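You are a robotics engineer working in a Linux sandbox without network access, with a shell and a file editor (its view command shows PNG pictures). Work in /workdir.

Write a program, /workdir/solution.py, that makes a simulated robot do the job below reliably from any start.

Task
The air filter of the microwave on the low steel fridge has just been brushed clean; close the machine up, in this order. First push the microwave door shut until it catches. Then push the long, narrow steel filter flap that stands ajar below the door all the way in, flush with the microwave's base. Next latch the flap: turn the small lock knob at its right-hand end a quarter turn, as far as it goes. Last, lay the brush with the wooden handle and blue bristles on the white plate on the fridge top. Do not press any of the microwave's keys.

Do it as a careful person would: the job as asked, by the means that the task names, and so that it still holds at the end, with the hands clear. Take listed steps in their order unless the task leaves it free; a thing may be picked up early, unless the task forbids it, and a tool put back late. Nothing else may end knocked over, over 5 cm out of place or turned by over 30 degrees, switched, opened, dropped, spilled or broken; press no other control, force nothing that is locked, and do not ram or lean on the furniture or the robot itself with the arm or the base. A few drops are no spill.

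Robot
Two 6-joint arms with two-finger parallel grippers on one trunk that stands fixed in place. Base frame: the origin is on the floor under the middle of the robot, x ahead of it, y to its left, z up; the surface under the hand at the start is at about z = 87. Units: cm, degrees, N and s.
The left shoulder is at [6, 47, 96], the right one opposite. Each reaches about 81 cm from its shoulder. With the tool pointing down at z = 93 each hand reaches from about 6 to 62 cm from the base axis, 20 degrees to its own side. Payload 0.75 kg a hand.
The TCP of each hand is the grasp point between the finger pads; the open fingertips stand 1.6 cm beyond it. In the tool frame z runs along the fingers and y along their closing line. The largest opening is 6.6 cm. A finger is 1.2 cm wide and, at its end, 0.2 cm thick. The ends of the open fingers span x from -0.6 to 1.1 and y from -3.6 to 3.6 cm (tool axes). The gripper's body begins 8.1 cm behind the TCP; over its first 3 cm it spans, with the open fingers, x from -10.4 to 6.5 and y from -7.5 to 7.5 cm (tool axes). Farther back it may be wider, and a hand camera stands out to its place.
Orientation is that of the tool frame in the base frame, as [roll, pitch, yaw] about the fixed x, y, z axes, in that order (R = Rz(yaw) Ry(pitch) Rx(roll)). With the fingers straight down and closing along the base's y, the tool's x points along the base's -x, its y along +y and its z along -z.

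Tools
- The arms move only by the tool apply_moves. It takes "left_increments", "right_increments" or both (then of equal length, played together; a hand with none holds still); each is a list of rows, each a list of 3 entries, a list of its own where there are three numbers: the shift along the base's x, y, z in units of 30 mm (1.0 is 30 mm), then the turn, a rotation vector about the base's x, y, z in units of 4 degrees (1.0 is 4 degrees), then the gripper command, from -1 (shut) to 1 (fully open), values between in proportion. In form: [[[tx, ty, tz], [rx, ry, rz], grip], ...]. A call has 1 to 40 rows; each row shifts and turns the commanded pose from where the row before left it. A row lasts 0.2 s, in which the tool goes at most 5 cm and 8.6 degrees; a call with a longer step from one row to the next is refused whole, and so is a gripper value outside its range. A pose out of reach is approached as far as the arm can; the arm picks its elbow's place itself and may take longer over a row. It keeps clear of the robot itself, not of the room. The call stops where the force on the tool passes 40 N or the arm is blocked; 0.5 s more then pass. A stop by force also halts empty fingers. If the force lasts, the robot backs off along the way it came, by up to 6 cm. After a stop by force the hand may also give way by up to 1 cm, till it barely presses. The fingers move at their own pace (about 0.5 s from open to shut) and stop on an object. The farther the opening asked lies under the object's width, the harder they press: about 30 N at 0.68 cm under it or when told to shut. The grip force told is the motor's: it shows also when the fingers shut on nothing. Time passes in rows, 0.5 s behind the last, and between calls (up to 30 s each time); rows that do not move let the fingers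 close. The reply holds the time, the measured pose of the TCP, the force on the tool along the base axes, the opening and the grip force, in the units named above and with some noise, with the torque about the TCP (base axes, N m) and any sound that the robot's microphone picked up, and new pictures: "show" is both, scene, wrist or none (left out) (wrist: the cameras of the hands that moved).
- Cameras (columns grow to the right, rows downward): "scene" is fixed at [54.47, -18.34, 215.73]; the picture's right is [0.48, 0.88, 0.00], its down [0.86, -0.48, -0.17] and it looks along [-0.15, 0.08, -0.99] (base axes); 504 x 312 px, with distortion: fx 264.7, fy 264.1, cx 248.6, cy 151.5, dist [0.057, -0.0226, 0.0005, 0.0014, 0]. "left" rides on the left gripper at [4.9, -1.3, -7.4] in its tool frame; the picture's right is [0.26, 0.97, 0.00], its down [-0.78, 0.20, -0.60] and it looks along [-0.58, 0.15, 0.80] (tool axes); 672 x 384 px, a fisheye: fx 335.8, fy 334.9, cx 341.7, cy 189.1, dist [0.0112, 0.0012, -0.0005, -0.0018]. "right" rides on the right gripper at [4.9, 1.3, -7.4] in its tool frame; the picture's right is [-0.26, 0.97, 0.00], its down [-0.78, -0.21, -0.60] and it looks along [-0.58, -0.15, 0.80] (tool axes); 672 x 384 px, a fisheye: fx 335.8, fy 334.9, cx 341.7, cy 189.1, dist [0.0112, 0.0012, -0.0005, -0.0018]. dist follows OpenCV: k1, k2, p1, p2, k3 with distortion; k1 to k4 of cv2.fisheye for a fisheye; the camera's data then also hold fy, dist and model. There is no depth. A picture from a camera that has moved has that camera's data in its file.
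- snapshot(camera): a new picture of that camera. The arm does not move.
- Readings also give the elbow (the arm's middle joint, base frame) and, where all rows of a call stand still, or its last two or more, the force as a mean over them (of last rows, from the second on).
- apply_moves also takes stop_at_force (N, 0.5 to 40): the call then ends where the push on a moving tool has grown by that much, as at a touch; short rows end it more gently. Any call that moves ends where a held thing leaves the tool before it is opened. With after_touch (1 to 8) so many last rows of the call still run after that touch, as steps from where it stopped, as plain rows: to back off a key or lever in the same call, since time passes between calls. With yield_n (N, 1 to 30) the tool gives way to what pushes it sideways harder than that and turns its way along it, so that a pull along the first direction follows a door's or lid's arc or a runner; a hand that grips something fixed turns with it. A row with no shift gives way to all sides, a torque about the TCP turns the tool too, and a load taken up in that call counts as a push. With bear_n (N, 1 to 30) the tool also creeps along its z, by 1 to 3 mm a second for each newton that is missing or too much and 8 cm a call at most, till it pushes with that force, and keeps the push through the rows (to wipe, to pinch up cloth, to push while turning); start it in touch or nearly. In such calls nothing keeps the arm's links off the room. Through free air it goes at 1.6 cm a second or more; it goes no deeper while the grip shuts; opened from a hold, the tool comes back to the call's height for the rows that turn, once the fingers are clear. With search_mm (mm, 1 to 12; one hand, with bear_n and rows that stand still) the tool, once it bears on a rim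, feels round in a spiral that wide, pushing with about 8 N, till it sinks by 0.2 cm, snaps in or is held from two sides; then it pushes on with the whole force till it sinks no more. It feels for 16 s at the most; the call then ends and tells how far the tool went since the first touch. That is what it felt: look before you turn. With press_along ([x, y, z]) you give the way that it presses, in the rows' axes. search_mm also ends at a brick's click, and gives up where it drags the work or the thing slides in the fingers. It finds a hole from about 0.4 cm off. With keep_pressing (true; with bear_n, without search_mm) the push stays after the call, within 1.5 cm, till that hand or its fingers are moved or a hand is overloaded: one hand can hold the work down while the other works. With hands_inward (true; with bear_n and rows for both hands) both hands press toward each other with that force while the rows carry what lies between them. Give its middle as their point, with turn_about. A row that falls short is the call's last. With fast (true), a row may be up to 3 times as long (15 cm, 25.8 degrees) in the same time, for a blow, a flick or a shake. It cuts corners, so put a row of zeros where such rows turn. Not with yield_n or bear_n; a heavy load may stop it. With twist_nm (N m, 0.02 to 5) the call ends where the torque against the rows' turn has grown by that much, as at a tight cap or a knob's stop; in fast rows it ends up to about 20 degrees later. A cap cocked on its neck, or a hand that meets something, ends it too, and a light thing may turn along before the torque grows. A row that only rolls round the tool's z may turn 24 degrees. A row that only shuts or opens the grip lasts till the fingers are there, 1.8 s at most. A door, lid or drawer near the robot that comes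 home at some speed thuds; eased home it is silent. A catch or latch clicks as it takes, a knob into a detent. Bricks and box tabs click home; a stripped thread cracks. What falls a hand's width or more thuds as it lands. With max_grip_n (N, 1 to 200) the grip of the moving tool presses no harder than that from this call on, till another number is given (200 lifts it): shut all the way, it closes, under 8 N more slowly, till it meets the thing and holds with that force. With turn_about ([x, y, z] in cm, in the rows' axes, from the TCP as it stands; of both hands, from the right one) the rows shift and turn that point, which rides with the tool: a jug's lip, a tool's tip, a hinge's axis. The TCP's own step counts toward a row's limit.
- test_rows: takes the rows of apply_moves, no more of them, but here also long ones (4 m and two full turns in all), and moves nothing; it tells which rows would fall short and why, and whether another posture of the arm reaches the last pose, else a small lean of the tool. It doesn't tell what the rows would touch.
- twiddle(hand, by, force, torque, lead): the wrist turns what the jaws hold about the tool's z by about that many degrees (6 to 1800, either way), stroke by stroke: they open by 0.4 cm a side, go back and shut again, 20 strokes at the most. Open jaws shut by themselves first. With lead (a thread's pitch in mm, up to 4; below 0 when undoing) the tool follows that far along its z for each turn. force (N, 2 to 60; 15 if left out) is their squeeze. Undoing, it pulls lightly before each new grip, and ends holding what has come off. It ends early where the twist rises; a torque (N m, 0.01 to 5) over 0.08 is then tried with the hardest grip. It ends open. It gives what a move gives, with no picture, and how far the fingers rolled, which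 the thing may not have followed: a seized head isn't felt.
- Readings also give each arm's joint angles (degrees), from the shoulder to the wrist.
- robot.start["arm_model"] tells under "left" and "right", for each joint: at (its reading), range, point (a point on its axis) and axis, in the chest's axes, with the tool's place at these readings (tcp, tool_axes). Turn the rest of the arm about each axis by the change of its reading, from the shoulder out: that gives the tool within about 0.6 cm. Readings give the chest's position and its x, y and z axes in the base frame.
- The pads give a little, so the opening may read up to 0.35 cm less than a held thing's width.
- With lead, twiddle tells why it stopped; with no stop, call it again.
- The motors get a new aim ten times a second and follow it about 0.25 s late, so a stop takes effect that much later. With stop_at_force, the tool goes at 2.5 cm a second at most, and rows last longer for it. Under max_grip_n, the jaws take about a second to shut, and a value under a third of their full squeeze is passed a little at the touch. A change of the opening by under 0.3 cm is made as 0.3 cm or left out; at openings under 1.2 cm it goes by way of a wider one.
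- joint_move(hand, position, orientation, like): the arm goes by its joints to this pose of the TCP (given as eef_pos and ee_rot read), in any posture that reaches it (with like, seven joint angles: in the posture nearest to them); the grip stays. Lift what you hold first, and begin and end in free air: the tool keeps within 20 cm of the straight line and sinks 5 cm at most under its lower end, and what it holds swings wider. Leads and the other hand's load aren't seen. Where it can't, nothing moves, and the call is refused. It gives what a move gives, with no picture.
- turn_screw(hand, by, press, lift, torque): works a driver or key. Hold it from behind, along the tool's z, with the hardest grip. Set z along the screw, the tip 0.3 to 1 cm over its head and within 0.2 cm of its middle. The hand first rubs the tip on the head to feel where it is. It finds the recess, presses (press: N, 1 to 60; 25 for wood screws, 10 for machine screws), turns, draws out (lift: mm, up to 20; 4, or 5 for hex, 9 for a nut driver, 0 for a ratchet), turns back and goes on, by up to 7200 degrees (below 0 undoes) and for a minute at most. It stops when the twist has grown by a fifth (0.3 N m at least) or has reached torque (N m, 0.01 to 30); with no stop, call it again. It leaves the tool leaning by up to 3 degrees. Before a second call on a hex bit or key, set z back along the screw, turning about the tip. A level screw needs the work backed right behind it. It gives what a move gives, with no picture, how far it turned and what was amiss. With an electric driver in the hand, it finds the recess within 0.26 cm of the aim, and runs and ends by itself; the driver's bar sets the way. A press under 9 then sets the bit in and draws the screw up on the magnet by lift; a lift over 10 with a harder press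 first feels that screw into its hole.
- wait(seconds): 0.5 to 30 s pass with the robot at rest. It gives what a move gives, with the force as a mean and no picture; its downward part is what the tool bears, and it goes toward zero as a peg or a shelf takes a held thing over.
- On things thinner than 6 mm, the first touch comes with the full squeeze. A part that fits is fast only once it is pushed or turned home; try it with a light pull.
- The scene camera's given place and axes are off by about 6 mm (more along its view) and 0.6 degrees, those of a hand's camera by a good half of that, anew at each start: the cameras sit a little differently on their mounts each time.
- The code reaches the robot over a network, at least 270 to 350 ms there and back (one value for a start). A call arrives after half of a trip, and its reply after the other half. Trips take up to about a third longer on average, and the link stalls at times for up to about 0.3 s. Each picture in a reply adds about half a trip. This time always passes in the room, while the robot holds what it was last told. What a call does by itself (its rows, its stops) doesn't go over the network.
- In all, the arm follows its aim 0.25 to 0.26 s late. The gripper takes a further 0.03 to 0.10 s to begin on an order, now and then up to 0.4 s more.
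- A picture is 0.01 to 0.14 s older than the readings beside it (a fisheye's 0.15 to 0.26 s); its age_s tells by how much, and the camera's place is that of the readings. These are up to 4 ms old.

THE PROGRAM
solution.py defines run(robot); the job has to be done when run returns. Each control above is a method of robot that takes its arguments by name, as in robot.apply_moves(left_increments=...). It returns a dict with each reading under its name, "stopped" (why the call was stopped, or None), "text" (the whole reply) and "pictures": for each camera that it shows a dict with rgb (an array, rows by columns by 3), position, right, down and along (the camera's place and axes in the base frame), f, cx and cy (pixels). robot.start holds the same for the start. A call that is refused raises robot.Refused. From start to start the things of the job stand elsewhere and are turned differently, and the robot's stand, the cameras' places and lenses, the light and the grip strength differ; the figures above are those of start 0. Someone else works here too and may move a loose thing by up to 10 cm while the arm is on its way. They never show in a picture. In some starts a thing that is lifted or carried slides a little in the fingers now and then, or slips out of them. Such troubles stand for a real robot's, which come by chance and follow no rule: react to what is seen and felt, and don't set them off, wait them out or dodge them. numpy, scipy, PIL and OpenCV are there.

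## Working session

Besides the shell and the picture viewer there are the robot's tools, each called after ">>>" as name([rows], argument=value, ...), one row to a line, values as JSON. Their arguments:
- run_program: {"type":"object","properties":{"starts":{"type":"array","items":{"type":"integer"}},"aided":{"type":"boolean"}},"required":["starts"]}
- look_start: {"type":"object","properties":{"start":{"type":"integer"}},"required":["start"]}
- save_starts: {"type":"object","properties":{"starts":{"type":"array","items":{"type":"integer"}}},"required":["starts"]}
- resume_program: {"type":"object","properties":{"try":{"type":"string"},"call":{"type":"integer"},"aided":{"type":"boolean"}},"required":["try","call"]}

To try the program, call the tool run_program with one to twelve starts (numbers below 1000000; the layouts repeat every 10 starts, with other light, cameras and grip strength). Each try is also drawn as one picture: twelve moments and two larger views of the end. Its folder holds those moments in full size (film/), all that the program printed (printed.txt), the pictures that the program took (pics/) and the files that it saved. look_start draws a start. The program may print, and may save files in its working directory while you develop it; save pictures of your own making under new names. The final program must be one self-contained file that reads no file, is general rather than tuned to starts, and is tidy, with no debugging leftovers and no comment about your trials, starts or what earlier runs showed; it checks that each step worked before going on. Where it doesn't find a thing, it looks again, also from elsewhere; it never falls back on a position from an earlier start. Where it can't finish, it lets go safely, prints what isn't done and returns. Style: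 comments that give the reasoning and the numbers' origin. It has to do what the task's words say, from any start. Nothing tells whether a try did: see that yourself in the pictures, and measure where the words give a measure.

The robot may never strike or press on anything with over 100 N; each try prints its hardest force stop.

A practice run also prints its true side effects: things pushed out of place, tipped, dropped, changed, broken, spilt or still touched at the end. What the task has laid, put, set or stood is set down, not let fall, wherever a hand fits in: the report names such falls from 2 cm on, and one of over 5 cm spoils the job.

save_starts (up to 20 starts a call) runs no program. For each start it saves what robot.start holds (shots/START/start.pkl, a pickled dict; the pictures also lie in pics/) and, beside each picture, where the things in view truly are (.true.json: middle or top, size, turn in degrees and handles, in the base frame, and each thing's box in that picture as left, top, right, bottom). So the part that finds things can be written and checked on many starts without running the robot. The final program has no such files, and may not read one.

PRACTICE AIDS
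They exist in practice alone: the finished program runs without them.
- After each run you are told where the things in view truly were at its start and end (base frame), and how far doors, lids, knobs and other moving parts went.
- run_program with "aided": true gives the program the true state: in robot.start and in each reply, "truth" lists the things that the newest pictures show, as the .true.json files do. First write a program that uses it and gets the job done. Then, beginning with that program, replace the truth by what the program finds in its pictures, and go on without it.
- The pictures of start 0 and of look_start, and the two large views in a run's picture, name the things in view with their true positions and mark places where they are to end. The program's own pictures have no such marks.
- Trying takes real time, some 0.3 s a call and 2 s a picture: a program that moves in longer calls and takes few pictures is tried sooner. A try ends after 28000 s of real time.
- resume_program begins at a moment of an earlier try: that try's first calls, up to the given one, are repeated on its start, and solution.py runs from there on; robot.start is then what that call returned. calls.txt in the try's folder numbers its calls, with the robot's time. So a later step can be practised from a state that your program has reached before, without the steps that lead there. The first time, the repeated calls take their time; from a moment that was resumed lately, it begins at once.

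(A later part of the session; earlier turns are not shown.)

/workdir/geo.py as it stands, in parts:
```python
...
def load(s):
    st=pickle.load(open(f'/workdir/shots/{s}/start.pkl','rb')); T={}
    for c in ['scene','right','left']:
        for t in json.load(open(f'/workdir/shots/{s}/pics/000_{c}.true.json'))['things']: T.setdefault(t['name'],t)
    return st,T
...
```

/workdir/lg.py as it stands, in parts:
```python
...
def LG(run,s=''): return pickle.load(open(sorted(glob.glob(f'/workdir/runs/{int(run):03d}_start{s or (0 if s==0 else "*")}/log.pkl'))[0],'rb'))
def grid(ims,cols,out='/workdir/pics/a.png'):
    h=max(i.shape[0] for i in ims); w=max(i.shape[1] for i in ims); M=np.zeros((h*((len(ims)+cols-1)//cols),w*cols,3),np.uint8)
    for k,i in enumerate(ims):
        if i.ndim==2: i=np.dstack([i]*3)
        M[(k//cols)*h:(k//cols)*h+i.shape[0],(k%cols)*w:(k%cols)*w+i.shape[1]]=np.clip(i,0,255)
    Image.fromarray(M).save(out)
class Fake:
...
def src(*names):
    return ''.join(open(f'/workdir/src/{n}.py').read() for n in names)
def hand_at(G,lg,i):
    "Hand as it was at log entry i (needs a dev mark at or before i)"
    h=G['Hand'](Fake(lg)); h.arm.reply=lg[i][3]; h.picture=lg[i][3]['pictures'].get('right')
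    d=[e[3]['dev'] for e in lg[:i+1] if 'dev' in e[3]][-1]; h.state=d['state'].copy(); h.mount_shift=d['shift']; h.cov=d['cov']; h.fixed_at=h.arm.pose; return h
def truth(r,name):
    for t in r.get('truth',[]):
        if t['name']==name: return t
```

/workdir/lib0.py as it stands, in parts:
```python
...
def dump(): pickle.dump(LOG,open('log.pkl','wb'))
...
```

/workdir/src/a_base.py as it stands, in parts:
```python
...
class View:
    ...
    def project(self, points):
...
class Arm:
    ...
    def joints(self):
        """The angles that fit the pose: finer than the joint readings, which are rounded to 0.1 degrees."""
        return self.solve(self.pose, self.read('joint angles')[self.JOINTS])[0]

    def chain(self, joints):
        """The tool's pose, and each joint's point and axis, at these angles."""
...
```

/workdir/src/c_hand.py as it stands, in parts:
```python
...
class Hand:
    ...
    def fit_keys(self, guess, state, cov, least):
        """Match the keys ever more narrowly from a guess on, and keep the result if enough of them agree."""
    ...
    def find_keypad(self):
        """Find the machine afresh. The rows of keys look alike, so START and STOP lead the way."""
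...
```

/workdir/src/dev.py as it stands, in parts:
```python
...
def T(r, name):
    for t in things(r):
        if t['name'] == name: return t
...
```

>>> run_program(starts=[5,4,2], aided=true)

```text
start 5: the program crashed; ended at 67 s after 41 calls; force stops 2, the hardest at 40 N; side effects: none; picture: runs/012_start5/film.png
truly, at the start (base frame, cm): microwave door middle [47.5, 20.7, 107.2], turned to 20.0 degrees (shut 0.0, open 105.0); air filter flap middle [49.8, 15.0, 88.6], turned to 15.0 degrees (shut 0.0, open 60.0); filter lock knob middle [42.8, -9.1, 88.7], turned to 90.0 degrees (shut 0.0, open 90.0); pastry brush middle [53.6, -33.1, 87.6], turned 117.0 degrees; side plate middle [76.4, -34.0, 88.0], turned 179.0 degrees; number two key middle [54.0, -9.7, 113.1], slid to -0.0 (shut 0.0, open 0.2); number four key middle [54.0, -9.7, 109.6], slid to -0.0 (shut 0.0, open 0.2); number one key middle [54.0, -7.4, 113.1], slid to -0.0 (shut 0.0, open 0.2); number three key middle [54.0, -7.4, 109.6], slid to -0.0 (shut 0.0, open 0.2); number six key middle [54.0, -9.7, 106.1], slid to -0.0 (shut 0.0, open 0.2); number five key middle [54.0, -7.4, 106.1], slid to -0.0 (shut 0.0, open 0.2); number eight key middle [54.0, -9.7, 102.5], slid to -0.0 (shut 0.0, open 0.2); number seven key middle [54.0, -7.4, 102.5], slid to -0.0 (shut 0.0, open 0.2); number zero key middle [54.0, -9.7, 99.0], slid to -0.0 (shut 0.0, open 0.2); number nine key middle [54.0, -7.4, 99.0], slid to -0.0 (shut 0.0, open 0.2); ten more seconds key middle [54.0, -8.6, 96.2], slid to -0.0 (shut 0.0, open 0.2)
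truly, at the end (base frame, cm): microwave door middle [47.5, 20.7, 107.2], turned to 20.0 degrees (shut 0.0, open 105.0); air filter flap middle [49.8, 15.0, 88.6], turned to 15.0 degrees (shut 0.0, open 60.0); filter lock knob middle [42.8, -9.1, 88.7], turned to 90.0 degrees (shut 0.0, open 90.0); pastry brush middle [75.6, -32.8, 89.5], turned -171.0 degrees; side plate middle [76.4, -34.0, 88.0], turned 179.0 degrees; sponge middle [97.0, -32.0, 88.6]
truly, parts that move: microwave door turns from 0 (shut) to 105 (open) degrees: 20 at the start, 20 to 20 on the way, 20 at the end; air filter flap turns from 0 (shut) to 60 (open) degrees: 15 at the start, 15 to 15 on the way, 15 at the end; filter lock knob turns from 0 (shut) to 90 (open) degrees: 90 at the start, 90 to 90 on the way, 90 at the end; number two key slides from 0 (shut) to 2 (open) mm: -0 at the start, -0 to -0 on the way, -0 at the end; number four key slides from 0 (shut) to 2 (open) mm: -0 at the start, -0 to -0 on the way, -0 at the end; number one key slides from 0 (shut) to 2 (open) mm: -0 at the start, -0 to -0 on the way, -0 at the end; number three key slides from 0 (shut) to 2 (open) mm: -0 at the start, -0 to -0 on the way, -0 at the end; number six key slides from 0 (shut) to 2 (open) mm: -0 at the start, -0 to -0 on the way, -0 at the end
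True True
7 survey [ -0.69 -22.46  -1.58] [ 22.13 -23.66  -0.68] [ -0.3 -22.2  -1.1] [ 22.5 -23.1  -0.7] [53.31 -9.61 88.96  2.63  2.51  2.38 -0.64] F [-13 -12 -14] 6.6  
-1 50 0 0
10 near [ -0.1  -24.08  -1.92 117.06   0.13] [9.11 0.78 0.99] [ -0.3 -22.2  -1.1] F [-16 -14  -2] 6.6  
13 near [ -0.19 -23.96  -1.5  117.57   0.06] [9.3  0.74 0.98] [ -0.3 -22.2  -1.1] F [ 0 -1 -9] 6.6  
16 h 0.6 lag 0.14 [ 0.11 -0.03  0.74] F [1 0 8] 6.6  
17 h 0.3 lag 0.43 [ 0.12 -0.03  0.73] F [-2 -1 12] 6.6  
18 h 0.0 lag 0.71 [0.12 0.01 0.71] F [ 3  4 15] 6.6  
22 shut [-0.28 -0.12 -0.04] 27.6 F [6 5 0] 1.64  
24 lifted [ 0.06 -0.02  3.57] [ -0.2 -22.2   2.4] F [ 8  5 -6] 1.64  
26 carry None 0.25 [  7.9 -24.7   2.3] [ 22.5 -23.1  -0.7] F [-17  -2   1] 1.64  
[ 24.01 -25.21  -2.68] 0.74 [  9.19 -27.2   -2.35 186.61   0.12]
30 carry None 0.24 [ 14.7 -23.6   1.6] [ 22.5 -23.1  -0.7] F [-21  -6  -2] 1.64  
[ 24.17 -25.2   -2.68] 0.55 [ 16.22 -26.07  -2.42 185.62   0.14]
34 carry None 0.25 [ 21.8 -21.8   1.7] [ 22.5 -23.1  -0.7] F [-35  -9  -3] 1.64  
[ 23.74 -24.95  -1.68] 0.46 [ 23.53 -24.5   -2.38 186.92   0.04]
37 h 1.2 lag -0.35 [0.07 0.05 0.85] F [-28  -6  -4] 1.64  stopped in row 4 (right hand): the force on the tool passed its limit at 40 N (the readings are from after the stop); the commanded pose is now the measured one
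38 down [ 21.7 -21.9   0.9] F [-28  -6  -4] 1.64  
Traceback (most recent call last):
  File "solution.py", line 903, in run
    try: _run(Spy(robot))
         ~~~~^^^^^^^^^^^^
  File "solution.py", line 875, in run
    lay_brush(h)
    ~~~~~~~~~^^^
  File "solution.py", line 852, in lay_brush
    hand.go(backed(hand.pose, 10), opening=4.5)
    ~~~~~~~^^^^^^^^^^^^^^^^^^^^^^^^^^^^^^^^^^^^
  File "solution.py", line 385, in go
    raise GiveUp('the right arm met something on its way')
<run_path>.GiveUp: the right arm met something on its way

start 4: the program ran to its end; ended at 80 s after 47 calls; force stops 0; side effects: plate was pushed out of place; picture: runs/012_start4/film.png
truly, at the start (base frame, cm): microwave door middle [42.5, 20.7, 107.2], turned to 20.0 degrees (shut 0.0, open 105.0); air filter flap middle [44.8, 15.0, 88.6], turned to 15.0 degrees (shut 0.0, open 60.0); filter lock knob middle [37.8, -9.1, 88.7], turned to 90.0 degrees (shut 0.0, open 90.0); pastry brush middle [43.8, -25.9, 87.6], turned 93.0 degrees; side plate middle [66.8, -26.9, 88.0], turned 84.0 degrees; medium power key middle [49.0, -5.2, 109.7], slid to -0.0 (shut 0.0, open 0.2); chicken drumette middle [60.2, 23.4, 96.4], turned 33.0 degrees; chicken wing flat middle [65.3, 12.1, 96.4], turned -166.0 degrees; wing dish middle [64.3, 18.4, 95.7], turned -90.0 degrees
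truly, at the end (base frame, cm): microwave door middle [42.5, 20.7, 107.2], turned to 20.0 degrees (shut 0.0, open 105.0); air filter flap middle [44.8, 15.0, 88.6], turned to 15.0 degrees (shut 0.0, open 60.0); filter lock knob middle [37.8, -9.1, 88.7], turned to 90.0 degrees (shut 0.0, open 90.0); pastry brush middle [67.4, -24.2, 89.0], turned 18.0 degrees; side plate middle [78.6, -28.7, 88.0], turned 58.0 degrees; chicken wing flat middle [60.9, 16.8, 96.3], turned -66.0 degrees; chicken drumette middle [60.2, 23.4, 96.4], turned 33.0 degrees; chicken drumette middle [64.3, 18.6, 96.6], turned 115.0 degrees; chicken wing flat middle [65.3, 12.1, 96.4], turned -166.0 degrees; wing dish middle [64.3, 18.4, 95.7], turned -90.0 degrees
truly, parts that move: microwave door turns from 0 (shut) to 105 (open) degrees: 20 at the start, 20 to 20 on the way, 20 at the end; air filter flap turns from 0 (shut) to 60 (open) degrees: 15 at the start, 15 to 15 on the way, 15 at the end; filter lock knob turns from 0 (shut) to 90 (open) degrees: 90 at the start, 90 to 90 on the way, 90 at the end; medium power key slides from 0 (shut) to 2 (open) mm: -0 at the start, -0 to -0 on the way, -0 at the end; number two key slides from 0 (shut) to 2 (open) mm: -0 at the start, -0 to -0 on the way, -0 at the end; number four key slides from 0 (shut) to 2 (open) mm: -0 at the start, -0 to -0 on the way, -0 at the end; number six key slides from 0 (shut) to 2 (open) mm: -0 at the start, -0 to -0 on the way, -0 at the end; defrost key slides from 0 (shut) to 2 (open) mm: -0 at the start, -0 to -0 on the way, -0 at the end
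True True
7 survey [ -6.16 -14.74  -2.43] [ 17.79 -16.45  -2.68] [ -5.2 -14.9  -1.1] [ 17.8 -15.9  -0.7] [48.2  -8.46 89.52  5.78  5.92  5.11 -1.3 ] F [ -9 -10 -12] 6.6  
1 60 0 0
9 near [ -7.21 -16.13  -2.81  93.31   0.24] [6.22 0.6  0.97] [ -5.2 -14.9  -1.1] F [-5  0  2] 6.6  
11 near [ -7.02 -16.16  -2.55  93.84   0.03] [7.39 0.72 0.96] [ -5.2 -14.9  -1.1] F [1 0 6] 6.6  
13 h 0.6 lag -0.05 [-0.08 -0.02  0.55] F [ 2 -1  6] 6.6  
14 h 0.3 lag -0.10 [-0.09  0.07  0.2 ] F [-2 -2  6] 6.6  
15 h 0.0 lag 0.11 [-0.07  0.07  0.11] F [ 5  2 10] 6.6  
16 h -0.3 lag 0.40 [-0.05  0.06  0.1 ] F [ 4 -1 16] 6.6  
17 h -0.6 lag 0.70 [-0.05  0.05  0.1 ] F [ 4 -3 21] 6.6  
21 shut [-0.38 -0.05 -0.03] 20.4 F [14  4  1] 2.0  
23 lifted [ 0.03 -0.02  3.78] [ -5.6 -14.8   2.7] F [ 1  1 -9] 2.0  
25 carry None 0.24 [  5.2 -18.2   0.5] [ 17.8 -15.9  -0.7] F [-12  -7   1] 2.0  
[ 16.72 -21.77  -1.68] 0.47 None
29 carry [ 48.11 -16.5   -0.68] 0.27 [ 11.7 -15.6   0.6] [ 22.3 -15.5  -0.5] F [-17  -6   3] 2.0  
[ 21.58 -21.78  -2.68] 0.46 None
33 carry [ 27.52 -22.35  -0.68] 0.27 [ 18.3 -13.    0.4] [ 28.  -18.2  -0.4] F [-23  -8   2] 2.0  
[ 26.07 -24.94  -1.68] 0.36 None
36 h 1.2 lag 0.08 [ 0.07 -0.    1.28] F [-1  2  9] 2.0  
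37 h 0.8 lag 0.21 [0.2  0.03 1.01] F [11  7 14] 2.0  
38 h 0.4 lag 0.60 [0.25 0.04 1.  ] F [12  7 14] 2.0  
39 down [ 18.5 -13.1  -0.4] F [11  7 15] 2.0  
45 off [ 17.7  -16.3   -0.81  17.35  -4.66] [ 29.48 -21.43  -1.68] [ 18.4 -13.2   0.3] [ 29.6 -17.7  -0.7] F [19  8  0] 6.6  
47 survey [ 16.15 -13.54  -0.29  13.73  -3.94] [ 28.79 -18.63  -2.68] F [3 6 0] 6.6

start 2: the program crashed; ended at 22 s after 10 calls; force stops 0; side effects: none; picture: runs/012_start2/film.png
truly, at the start (base frame, cm): microwave door middle [42.5, 20.7, 107.2], turned to 20.0 degrees (shut 0.0, open 105.0); air filter flap middle [44.8, 15.0, 88.6], turned to 15.0 degrees (shut 0.0, open 60.0); filter lock knob middle [37.8, -9.1, 88.7], turned to 90.0 degrees (shut 0.0, open 90.0); pastry brush middle [47.7, -20.8, 87.6], turned -162.0 degrees; side plate middle [73.4, -30.4, 88.0], turned -26.0 degrees; number two key middle [49.0, -9.7, 113.1], slid to -0.0 (shut 0.0, open 0.2); number four key middle [49.0, -9.7, 109.6], slid to -0.0 (shut 0.0, open 0.2); number six key middle [49.0, -9.7, 106.1], slid to -0.0 (shut 0.0, open 0.2); number eight key middle [49.0, -9.7, 102.5], slid to -0.0 (shut 0.0, open 0.2); number zero key middle [49.0, -9.7, 99.0], slid to -0.0 (shut 0.0, open 0.2); stop key middle [49.0, -5.2, 102.1], slid to -0.0 (shut 0.0, open 0.2); number nine key middle [49.0, -7.4, 99.0], slid to -0.0 (shut 0.0, open 0.2); ten more seconds key middle [49.0, -8.6, 96.2], slid to -0.0 (shut 0.0, open 0.2)
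truly, at the end (base frame, cm): microwave door middle [42.5, 20.7, 107.2], turned to 20.0 degrees (shut 0.0, open 105.0); air filter flap middle [44.8, 15.0, 88.6], turned to 15.0 degrees (shut 0.0, open 60.0); filter lock knob middle [37.8, -9.1, 88.7], turned to 90.0 degrees (shut 0.0, open 90.0); pastry brush middle [45.0, -28.8, 87.6], turned -157.0 degrees; side plate middle [73.4, -30.4, 88.0], turned -26.0 degrees; ten more seconds key middle [49.0, -8.6, 96.2], slid to -0.0 (shut 0.0, open 0.2); number zero key middle [49.0, -9.7, 99.0], slid to -0.0 (shut 0.0, open 0.2); number nine key middle [49.0, -7.4, 99.0], slid to -0.0 (shut 0.0, open 0.2); stop key middle [49.0, -5.2, 102.1], slid to -0.0 (shut 0.0, open 0.2); right fridge door middle [34.2, -20.3, 54.6], turned to 0.0 degrees (shut 0.0, open 105.0); chicken wing flat middle [65.3, 12.1, 96.4], turned -166.0 degrees; chicken wing flat middle [60.9, 16.8, 96.3], turned -66.0 degrees; wing dish middle [64.2, 18.4, 95.7], turned -90.0 degrees
truly, parts that move: microwave door turns from 0 (shut) to 105 (open) degrees: 20 at the start, 20 to 20 on the way, 20 at the end; air filter flap turns from 0 (shut) to 60 (open) degrees: 15 at the start, 15 to 15 on the way, 15 at the end; filter lock knob turns from 0 (shut) to 90 (open) degrees: 90 at the start, 90 to 90 on the way, 90 at the end; number two key slides from 0 (shut) to 2 (open) mm: -0 at the start, -0 to -0 on the way, -0 at the end; number four key slides from 0 (shut) to 2 (open) mm: -0 at the start, -0 to -0 on the way, -0 at the end; number six key slides from 0 (shut) to 2 (open) mm: -0 at the start, -0 to -0 on the way, -0 at the end; number eight key slides from 0 (shut) to 2 (open) mm: -0 at the start, -0 to -0 on the way, -0 at the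 end; number zero key slides from 0 (shut) to 2 (open) mm: -0 at the start, -0 to -0 on the way, -0 at the end
True True
6 survey [-0.79 -8.21 -0.96] [ 25.14 -17.06   0.32] [-1.2 -9.9 -1.1] [ 24.5 -19.5  -0.7] [ 48.95 -12.48  88.22  -2.64  -1.21  -2.48  -0.71] F [-9 -7 -9] 6.59  
-1 50 0 0
8 near [  1.08  -8.95  -1.58 198.44   2.76] [10.21  0.8   0.99] [-1.2 -9.9 -1.1] F [0 3 7] 6.59  
10 near [ -2.34 -17.    -0.88 202.98   0.27] [9.2 0.7 0.9] [ -3.9 -17.9  -1.1] F [-10  -6   3] 6.59  
Traceback (most recent call last):
  File "solution.py", line 903, in run
    try: _run(Spy(robot))
         ~~~~^^^^^^^^^^^^
  File "solution.py", line 875, in run
    lay_brush(h)
    ~~~~~~~~~^^^
  File "solution.py", line 829, in lay_brush
    hand.go(raised(hold, 1.3), within=0.3)
    ~~~~~~~^^^^^^^^^^^^^^^^^^^^^^^^^^^^^^^
  File "solution.py", line 384, in go
    if not self.move(*goals, rest=3, **options):
           ~~~~~~~~~^^^^^^^^^^^^^^^^^^^^^^^^^^^
  File "solution.py", line 379, in move
    return self.arm.move(*[self.to_reading(goal) for goal in goals], **options)
           ~~~~~~~~~~~~~^^^^^^^^^^^^^^^^^^^^^^^^^^^^^^^^^^^^^^^^^^^^^^^^^^^^^^^
  File "solution.py", line 171, in move
    raise GiveUp(f'the {self.side} arm cannot get to {np.round(goals[-1][0])}')
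<run_path>.GiveUp: the right arm cannot get to [ 45. -29.  90.]
```

```bash
cd /workdir; python3 - <<'E'
from lg import *
ims=[]
for s,idx in ((5,(10,13,22,26,30,34)),(4,(11,21,25))):
    lg=LG(12,s)
    for i in idx:
        im=lg[i][3]['pictures']['right']['rgb'].copy(); cv2.putText(im,f"{s}:{i}",(3,16),0,.55,(255,0,0),2); ims.append(im)
lg=LG(12,5)
for i in (27,31,35): ims.append(lg[i][3]['pictures']['scene']['rgb'])
grid(ims,3)
E
```

```text
(no output)
```

View /workdir/pics/a.png

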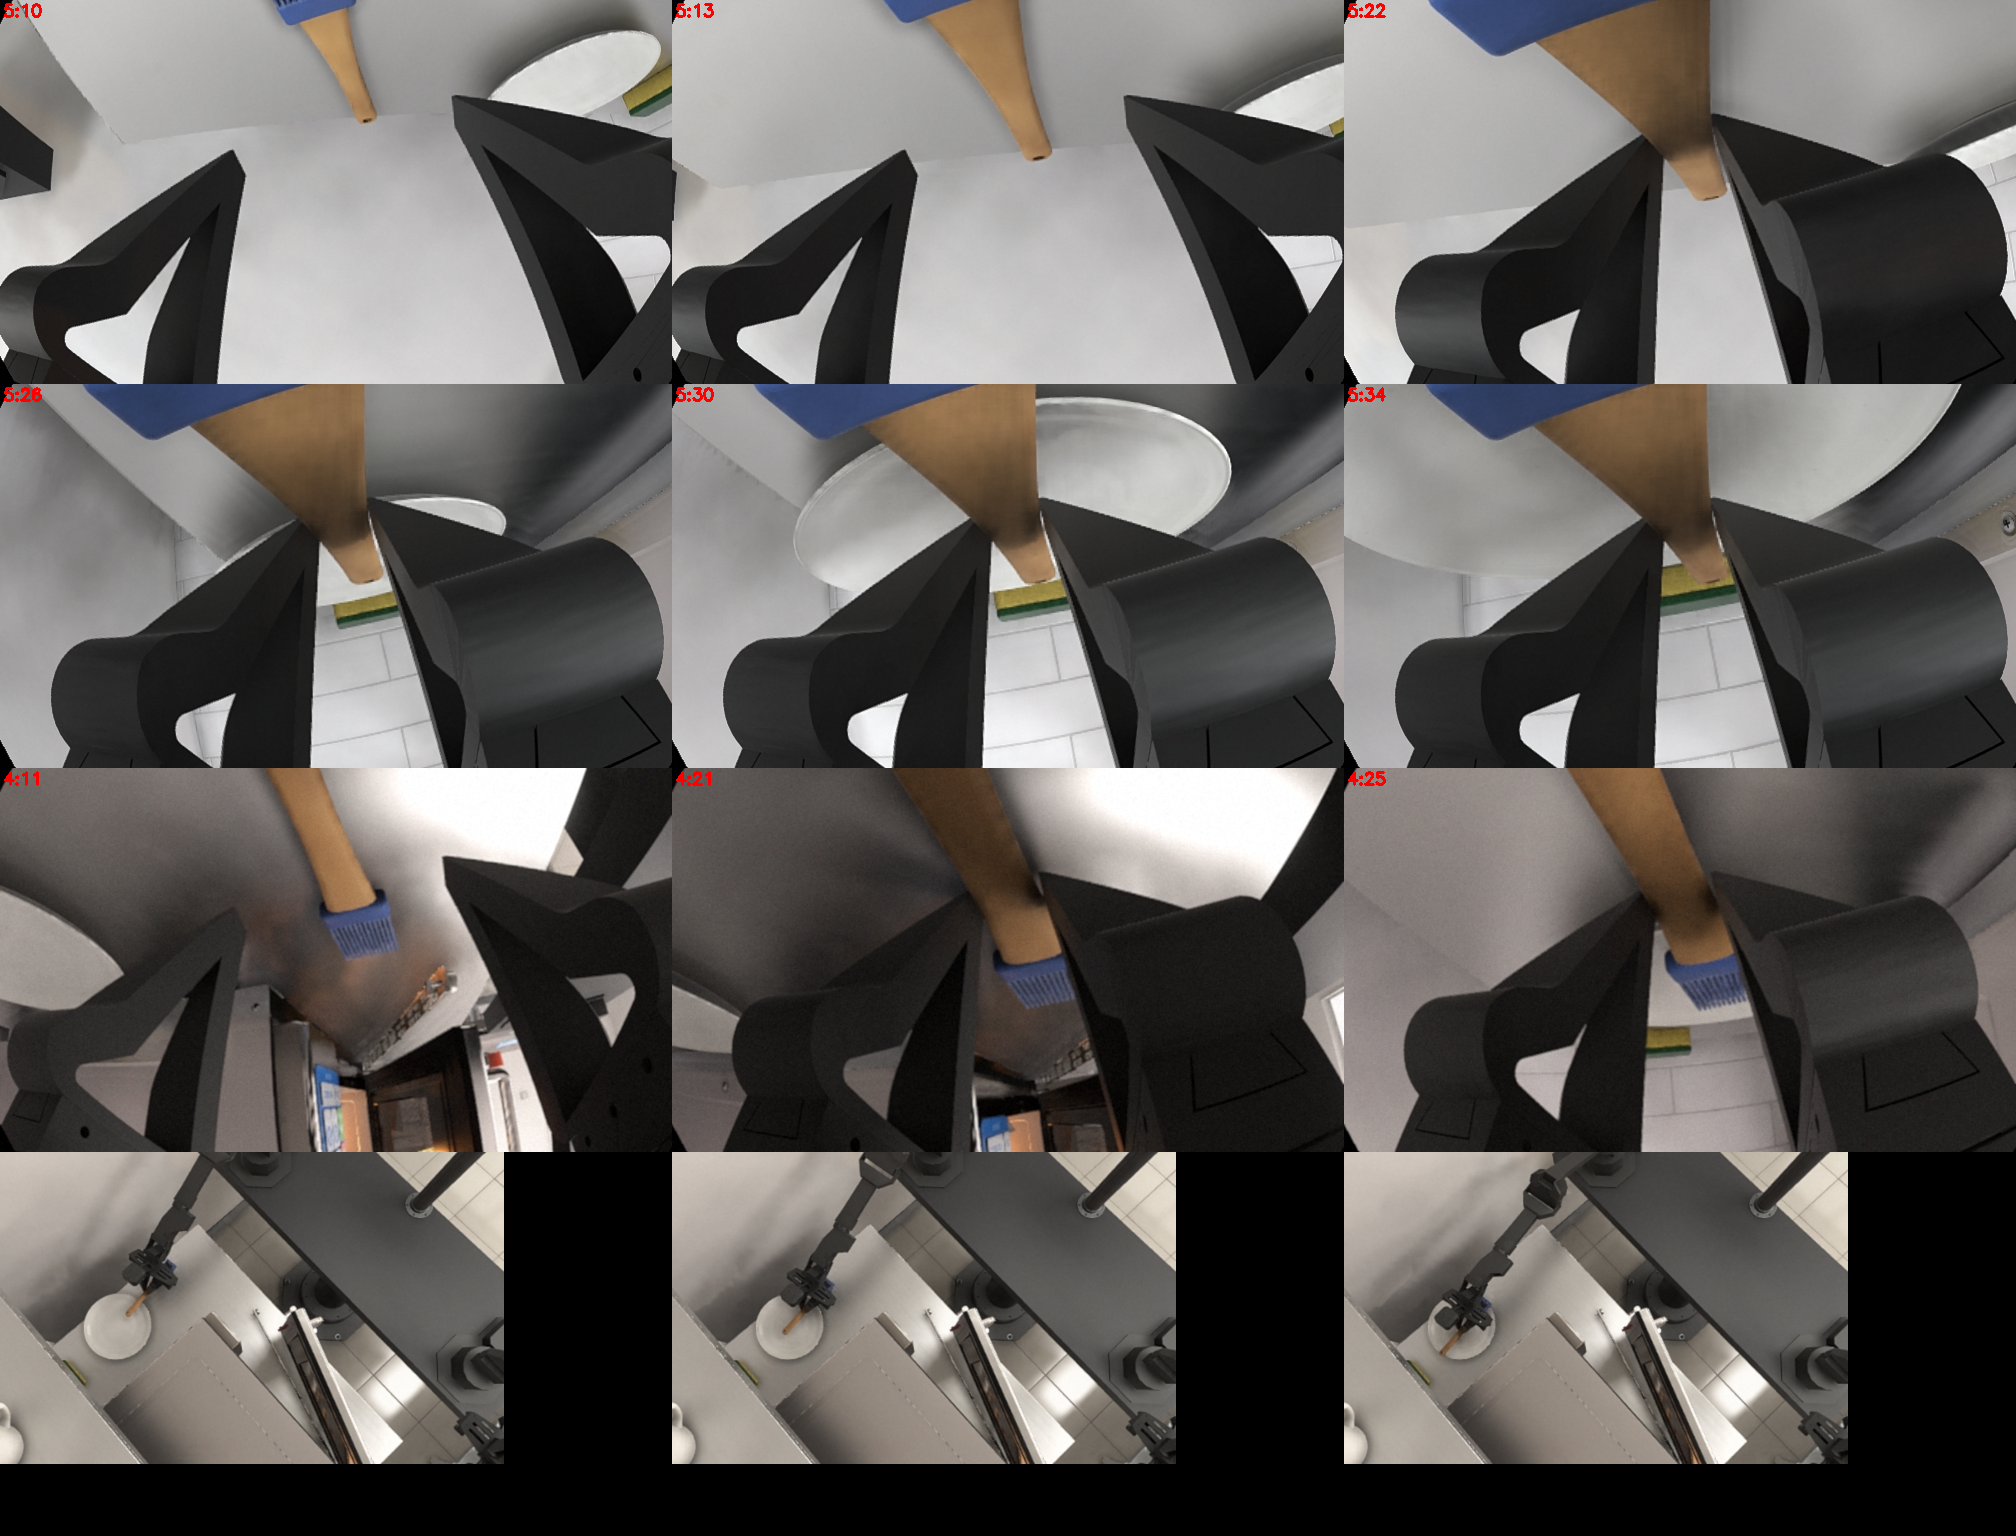

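```bash
cd /workdir; cat > t_jo.py <<'E'
from lg import *
from scipy.optimize import least_squares
G={}; exec(src('a_base','b_keys','e_knobeye','c_hand','d_door','f_flap','g_things'),G)
View,rot,fr,tv=G['View'],G['rot'],G['from_rotvec'],G['to_rotvec']
def gather(run,s):
    lg=LG(run,s); h=G['Hand'](Fake(lg)); devs=[(i,e[3]['dev']) for i,e in enumerate(lg) if 'dev' in e[3]]
    pv=truth(lg[0][3],'air filter flap')['pivot']; obs=[]
    for i,e in enumerate(lg[1:],1):
        r=e[3]
        if 'right' not in r.get('pictures',{}) or 'right_eef_pos' not in r: continue
        d=min(devs,key=lambda x:abs(x[0]-i))[1]; h.arm.reply=r; h.picture=r['pictures']['right']; h.mount_shift=devs[-1][1]['shift']
        h.state=d['state'].copy(); ok=h.find_keypad()
        if not ok: ok=h.fit_keys(d['state'],d['state'],np.diag([2,2,2,1,3,3,3.])**2,5)
        if ok:
            pairs=G['match_keys'](h.view(),0.3); obs.append(('keys',i,h.arm.joints,h.picture,np.array([p[0] for p in pairs],float),np.array([p[1] for p in pairs])))
        if run>=12 and d['tag'] in('survey','near') and 'dev' in r and truth(r,'pastry brush') and truth(r,'pastry brush')['centre'][2]<87.7:
            h.state=d['state'].copy(); B=G['find_brush'](h.view()); b=truth(r,'pastry brush')
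            if B:
                loc=np.array([[x,y,0] for x in(-6,0,6) for y in(-1,1.)]); O=np.array(pv)-[2.6,51.3,-1.68]
                obs.append(('brush',i,h.arm.joints,h.picture,loc@rot('z',b['yaw']).T+[*b['centre'][:2],87.75]-O,h.view().project(loc@B[1].T+B[0])))
    return h,obs,np.array(pv)-[2.6,51.3,-1.68]
if __name__=='__main__':
  D={}
  for s,runs in((4,(11,12)),(5,(11,12)),(6,(11,)),(9,(11,)),(2,(12,)),(1,(9,))):
    obs=[]
    for run in runs: h,o,O=gather(run,s); obs+=o
    D[s]=(LG(runs[0],s)[0][3],h.mount_shift,obs,O); print(s,[(o[0][0],o[1],len(o[4])) for o in obs])
  pickle.dump(D,open('jo.pkl','wb'))
E
python3 t_jo.py; cat > t_jo2.py <<'E'
from t_jo import *
D=pickle.load(open('jo.pkl','rb'))
class R: pass
for s,(st,shift,obs,O) in D.items():
    r=R(); r.start=st; h=G['Hand'](r); h.mount_shift=shift
    def tool(x,q): 
        p,Rm=h.arm.chain(q+x[:6])[0]; return p-O-x[9:12],Rm
    def view(x,o):
        p,Rm=tool(x,o[2]); return View(o[3],p+Rm@(h.mount[0]+shift),Rm@fr(x[6:9])@h.mount[1])
    def res(x,kinds): return np.concatenate([(view(x,o).project(o[4])-o[5]).ravel()/np.sqrt(len(o[4])) for o in obs if o[0] in kinds]+[x[:6]/5,x[6:9]/.5,x[9:12]/.2])
    for kinds in(('keys',),('keys','brush')):
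        if len(kinds)==2 and not any(o[0]=='brush' for o in obs): continue
        x=least_squares(res,np.zeros(12),args=(kinds,)).x; print(s,kinds,x)
        for o in obs:
            v=view(x,o); f=least_squares(lambda d:(View(o[3],v.place+d[:3],fr(d[3:])@v.axes).project(o[4])-o[5]).ravel(),np.zeros(6)).x
            p=tool(x,o[2])[0]
            if s in(4,5) or 1: print('    ',o[0],o[1],o[2].round(),'tcp err',(v.place+f[:3]+fr(f[3:])@(p-v.place)-p).round(2),'rot',f[3:].round(1)) if (len(kinds)==1 and s in (4,5,2)) else 0
E
python3 t_jo2.py
```

```text
4 [('k', 2, 17), ('k', 5, 17), ('k', 17, 17), ('k', 20, 6), ('k', 29, 7), ('k', 84, 7), ('k', 2, 17), ('k', 5, 17), ('b', 7, 6), ('b', 9, 6), ('b', 11, 6)]
5 [('k', 2, 17), ('k', 5, 17), ('k', 16, 17), ('k', 19, 5), ('k', 28, 5), ('k', 96, 6), ('k', 2, 17), ('k', 5, 17), ('b', 7, 6), ('b', 10, 6), ('b', 13, 6)]
6 [('k', 2, 17), ('k', 4, 17), ('k', 12, 17), ('k', 15, 5), ('k', 24, 7), ('k', 56, 7)]
9 [('k', 2, 17), ('k', 5, 17), ('k', 15, 17), ('k', 18, 6), ('k', 27, 7), ('k', 57, 6)]
2 [('k', 2, 17), ('k', 4, 17), ('b', 6, 6), ('b', 8, 6), ('b', 10, 6)]
1 [('k', 2, 17), ('k', 5, 17), ('k', 16, 15), ('k', 19, 6), ('k', 32, 7)]
4 ('keys',) [-2.11 -0.01 -0.21  5.05  0.36  5.16  0.2  -0.19  0.12  0.03  0.04 -0.04]
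     keys 2 [ 60. -22. 105. -18.  66.  33.] tcp err [ 0.09 -0.16 -0.05] rot [ 0.1 -0.1  0.4]
     keys 5 [ 65.   3. 108. -63.  47.  81.] tcp err [ 0.   -0.04 -0.02] rot [ 0.  -0.1  0.2]
     keys 17 [ 77.  22. 112. -87.  64.  88.] tcp err [ 0.07 -0.2  -0.03] rot [-0.1 -0.3  0.6]
     keys 20 [ 64.  28. 103. -93.  53.  85.] tcp err [ 0.11 -0.04 -0.01] rot [-0.  -0.4  0.5]
     keys 29 [ 58.  17. 114. -96.  30. 110.] tcp err [ 0.06  0.01 -0.03] rot [ 0.1 -0.2  0.1]
     keys 84 [  57.   16.  117. -104.   30.  116.] tcp err [ 0.07  0.03 -0.03] rot [ 0.2 -0.2  0.1]
     keys 2 [ 60. -22. 106. -18.  66.  33.] tcp err [ 0.11 -0.17 -0.02] rot [ 0.1 -0.   0.4]
     keys 5 [ 65.   3. 108. -63.  47.  81.] tcp err [ 0.01 -0.05 -0.01] rot [-0.1  0.   0.3]
     brush 7 [ 51.   4.  66. -10. 109.  41.] tcp err [ 0.69 -1.62  0.69] rot [2.7 1.7 1.9]
     brush 9 [ 13.   9.  97.  25.  71. -92.] tcp err [ 0.14 -0.88  0.09] rot [1.6 1.4 0.8]
     brush 11 [ 17.  12. 105.  27.  59. -98.] tcp err [ 0.01 -0.63 -0.06] rot [1.8 1.1 1.2]
4 ('keys', 'brush') [-2.12  0.09 -0.25  4.82  0.31  4.9  -0.25 -0.09  0.02  0.1   0.32 -0.09]
5 ('keys',) [-1.02  0.05 -0.28  2.02  0.7   2.16  0.    0.13  0.06 -0.07 -0.06  0.04]
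     keys 2 [ 60. -22. 105. -18.  66.  33.] tcp err [ 0.18 -0.13 -0.03] rot [0.2 0.1 0.3]
     keys 5 [ 58.   7. 101. -57.  44.  76.] tcp err [ 0.06 -0.07  0.02] rot [0.1 0.2 0.2]
     keys 16 [ 70.  25. 106. -86.  59.  87.] tcp err [ 0.12 -0.14  0.03] rot [-0.   0.   0.6]
     keys 19 [ 57.  31.  98. -92.  49.  84.] tcp err [0.07 0.01 0.07] rot [0.  0.  0.3]
     keys 28 [ 51.  20. 109. -98.  25. 112.] tcp err [ 0.06 -0.01  0.02] rot [0.1 0.  0.4]
     keys 96 [  51.   21.  110. -103.   26.  117.] tcp err [0.06 0.01 0.01] rot [0.1 0.1 0.2]
     keys 2 [ 60. -22. 105. -18.  66.  33.] tcp err [ 0.1  -0.11 -0.09] rot [ 0.3 -0.1  0.3]
     keys 5 [ 58.   7. 101. -57.  43.  75.] tcp err [ 0.05 -0.06  0.04] rot [0.1 0.3 0.2]
     brush 7 [ 43.  10.  59.  -5. 109.  39.] tcp err [ 0.08 -0.69  0.32] rot [1.2 0.6 1.4]
     brush 10 [ 42.  33.  69. -42.  91. 109.] tcp err [-0.2   1.22  1.1 ] rot [0.7 2.1 0.2]
     brush 13 [ 35.  32.  81. -45.  76. 110.] tcp err [-0.3   1.09  0.64] rot [0.6 2.4 0.1]
5 ('keys', 'brush') [-0.95 -0.72  0.63  2.65  0.32  1.49  0.57 -0.32  0.94 -0.33 -0.51  0.11]
6 ('keys',) [-0.52  0.14 -0.48  0.83  0.15  1.91 -0.28  0.08 -0.04 -0.03 -0.02  0.07]
9 ('keys',) [-1.03 -0.27  0.09  2.56 -0.24  1.11 -0.16 -0.07  0.02  0.    0.01  0.01]
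2 ('keys',) [ 1.06  0.65 -0.45 -3.24 -0.61  0.17  0.01 -0.   -0.   -0.   -0.01 -0.  ]
     keys 2 [ 60. -22. 106. -18.  66.  32.] tcp err [-0.02  0.14 -0.04] rot [-0.  -0.1 -0.3]
     keys 4 [ 61.   2. 106. -50.  47.  78.] tcp err [-0.04  0.08  0.03] rot [-0.   0.1 -0.4]
     brush 6 [ 45.  -0.  74.   1. 106.  48.] tcp err [-0.33 -0.    0.92] rot [ 0.4  0.9 -0.9]
     brush 8 [ 40.  -7. 123. -22.  29.  37.] tcp err [-1.56 -0.17  1.44] rot [-0.2  2.2 -1.1]
     brush 10 [ 36.   9. 117. -32.  20.  46.] tcp err [-1.19 -0.3   0.39] rot [ 0.5 -0.6 -1.1]
2 ('keys', 'brush') [ 0.71 -1.1   2.23 -2.86 -2.78  0.66  0.66  0.11 -0.16  0.43 -0.23 -0.41]
1 ('keys',) [-0.64  0.65 -0.86  0.3   1.79  0.69 -0.14  0.25  0.02 -0.1  -0.1   0.01]
```

```bash
cd /workdir; cat > t_jo3.py <<'E'
from t_jo import *
D=pickle.load(open('jo.pkl','rb'))
class R: pass
for s,(st,shift,obs,O) in D.items():
    r=R(); r.start=st; h=G['Hand'](r); h.mount_shift=shift; q0=h.arm.joints
    def tool(x,q): 
        p,Rm=h.arm.chain(q+x[:6])[0]; return p-O-x[9:12],Rm
    def view(x,o):
        p,Rm=tool(x,o[2]); return View(o[3],p+Rm@(h.mount[0]+shift),Rm@fr(x[6:9])@h.mount[1])
    def res(x,kinds): return np.concatenate([(view(x,o).project(o[4])-o[5]).ravel()/np.sqrt(len(o[4])) for o in obs if o[0] in kinds]+[x[:6]/5,x[6:9]/.5,x[9:12]/.2])
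    x=least_squares(res,np.zeros(12),args=(('keys',),)).x; print(s,x[:9],'start tcp err',h.arm.chain(q0+x[:6])[0][0]-h.arm.chain(q0)[0][0], 'shift',shift)
    if s in(4,5):
        lg=LG(12,s); rel=None
        for i,e in enumerate(lg):
            tg=e[3].get('dev',{}).get('tag','')
            if tg[:2]=='h ' or tg in('shut','lifted','carry','down'):
                h.arm.reply=e[3]; p,Rm=tool(x,h.arm.joints); b=truth(e[3],'pastry brush'); out=''
                if b and tg[:2]!='h ':
                    c=np.array(b['centre'])-O
                    if rel is None: rel=Rm.T@(c-p); ax=Rm.T@rot('z',b['yaw'])[:,0]
                    a=Rm@ax; out=f"brush err {c-p-Rm@rel} yaw err {(b['yaw']-np.degrees(np.arctan2(a[1],a[0]))+180)%360-180:.1f} slope pred {np.degrees(np.arcsin(a[2])):.1f} true tilt {b['tilt']}"
                print('   ',i,tg,h.arm.joints.round(),'low tip',p+Rm@[.86,0,1.6],'roll %.1f'%np.degrees(np.arcsin(Rm[2,1])),out)
E
python3 t_jo3.py
```

```text
4 [-2.11 -0.01 -0.21  5.05  0.36  5.16  0.2  -0.19  0.12] start tcp err [-0.39  0.23  0.18] shift [-0.26  0.03 -0.11]
    13 h 0.6 lag -0.05 [ 20.  17. 106.  28.  53. -98.] low tip [ -5.48 -14.45  -1.15] roll -0.8 
    14 h 0.3 lag -0.10 [ 20.  17. 106.  28.  53. -98.] low tip [ -5.49 -14.36  -1.5 ] roll -0.6 
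    15 h 0.0 lag 0.11 [ 20.  17. 106.  29.  53. -99.] low tip [ -5.45 -14.36  -1.59] roll -0.7 
    16 h -0.3 lag 0.40 [ 20.  17. 106.  29.  53. -99.] low tip [ -5.43 -14.37  -1.6 ] roll -0.7 
    17 h -0.6 lag 0.70 [ 20.  17. 106.  29.  52. -99.] low tip [ -5.43 -14.39  -1.6 ] roll -0.7 
    21 shut [ 20.  16. 107.  29.  52. -98.] low tip [ -5.81 -14.46  -1.58] roll -0.3 brush err [0. 0. 0.] yaw err 0.0 slope pred 0.0 true tilt 0
    23 lifted [ 20.  14. 103.  26.  58. -94.] low tip [ -5.53 -14.33   2.28] roll -0.4 brush err [ 0.02 -0.04 -0.05] yaw err 0.3 slope pred -0.0 true tilt 0
    25 carry [ 25.  19. 101. -18.  30.  13.] low tip [  5.72 -18.1    0.19] roll -2.2 brush err [-0.04 -0.1  -0.13] yaw err 0.0 slope pred 3.7 true tilt 5
    29 carry [ 24.  31.  81. -12.  36.   7.] low tip [ 12.35 -15.55   0.24] roll -0.1 brush err [-0.17 -0.03 -0.09] yaw err 0.0 slope pred 4.5 true tilt 3
    33 carry [23. 46. 54. -9. 47.  3.] low tip [ 18.91 -13.02   0.06] roll 0.8 brush err [-0.14  0.06 -0.1 ] yaw err -0.0 slope pred 4.6 true tilt 4
    36 h 1.2 lag 0.08 [23. 46. 55. -9. 47.  3.] low tip [ 19.01 -13.18  -0.56] roll 0.3 
    37 h 0.8 lag 0.21 [23. 47. 55. -9. 46.  3.] low tip [ 19.15 -13.15  -0.83] roll 0.3 
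    38 h 0.4 lag 0.60 [ 23.  47.  55. -10.  45.   3.] low tip [ 19.21 -13.14  -0.85] roll 0.3 
    39 down [ 23.  47.  55. -10.  45.   3.] low tip [ 19.22 -13.14  -0.83] roll 0.3 brush err [-0.23  0.08 -0.01] yaw err 0.2 slope pred 5.3 true tilt 4
5 [-1.02  0.05 -0.28  2.02  0.7   2.16  0.    0.13  0.06] start tcp err [-0.1  -0.16  0.12] shift [-0.27 -0.15  0.41]
    16 h 0.6 lag 0.14 [ 32.  34.  84. -47.  70. 111.] low tip [  0.33 -23.34  -1.53] roll 2.0 
    17 h 0.3 lag 0.43 [ 32.  34.  84. -47.  70. 111.] low tip [  0.34 -23.35  -1.54] roll 2.0 
    18 h 0.0 lag 0.71 [ 32.  34.  84. -48.  70. 111.] low tip [  0.33 -23.32  -1.56] roll 1.8 
    22 shut [ 32.  33.  85. -47.  70. 111.] low tip [  0.04 -23.42  -1.56] roll 1.5 brush err [-0.  0. -0.] yaw err 0.0 slope pred 0.0 true tilt 0
    24 lifted [ 32.  31.  81. -46.  74. 106.] low tip [  0.38 -23.29   2.03] roll 1.2 brush err [ 0.07 -0.03 -0.08] yaw err -0.3 slope pred -0.3 true tilt 0
    26 carry [12. 25. 92.  1. 24. -2.] low tip [  9.1  -24.67   1.84] roll 2.6 brush err [ 0.05  0.24 -0.05] yaw err -0.2 slope pred 2.3 true tilt 3
    30 carry [12. 37. 72. -5. 29.  2.] low tip [ 15.91 -23.64   1.15] roll 0.4 brush err [ 0.06  0.28 -0.02] yaw err 0.4 slope pred 0.6 true tilt 1
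    34 carry [13. 58. 32. -3. 48. -0.] low tip [ 22.93 -21.86   1.32] roll 0.7 brush err [ 0.13  0.33 -0.1 ] yaw err 0.4 slope pred 0.8 true tilt 1
    37 h 1.2 lag -0.35 [12. 58. 34. -3. 47.  0.] low tip [ 22.81 -21.99   0.39] roll 0.4 
    38 down [12. 58. 34. -3. 47. -0.] low tip [ 22.83 -21.99   0.43] roll 0.4 brush err [ 0.13  0.36 -0.02] yaw err 0.5 slope pred 1.1 true tilt 0
6 [-0.52  0.14 -0.48  0.83  0.15  1.91 -0.28  0.08 -0.04] start tcp err [0.07 0.04 0.16] shift [-0.02 -0.2   0.1 ]
9 [-1.03 -0.27  0.09  2.56 -0.24  1.11 -0.16 -0.07  0.02] start tcp err [-0.18  0.12  0.14] shift [ 0.37 -0.03 -0.01]
2 [ 1.06  0.65 -0.45 -3.24 -0.61  0.17  0.01 -0.   -0.  ] start tcp err [ 0.62  0.15 -0.17] shift [0.2  0.06 0.13]
1 [-0.64  0.65 -0.86  0.3   1.79  0.69 -0.14  0.25  0.02] start tcp err [ 0.07 -0.41  0.  ] shift [ 0.13 -0.46  0.01]
```

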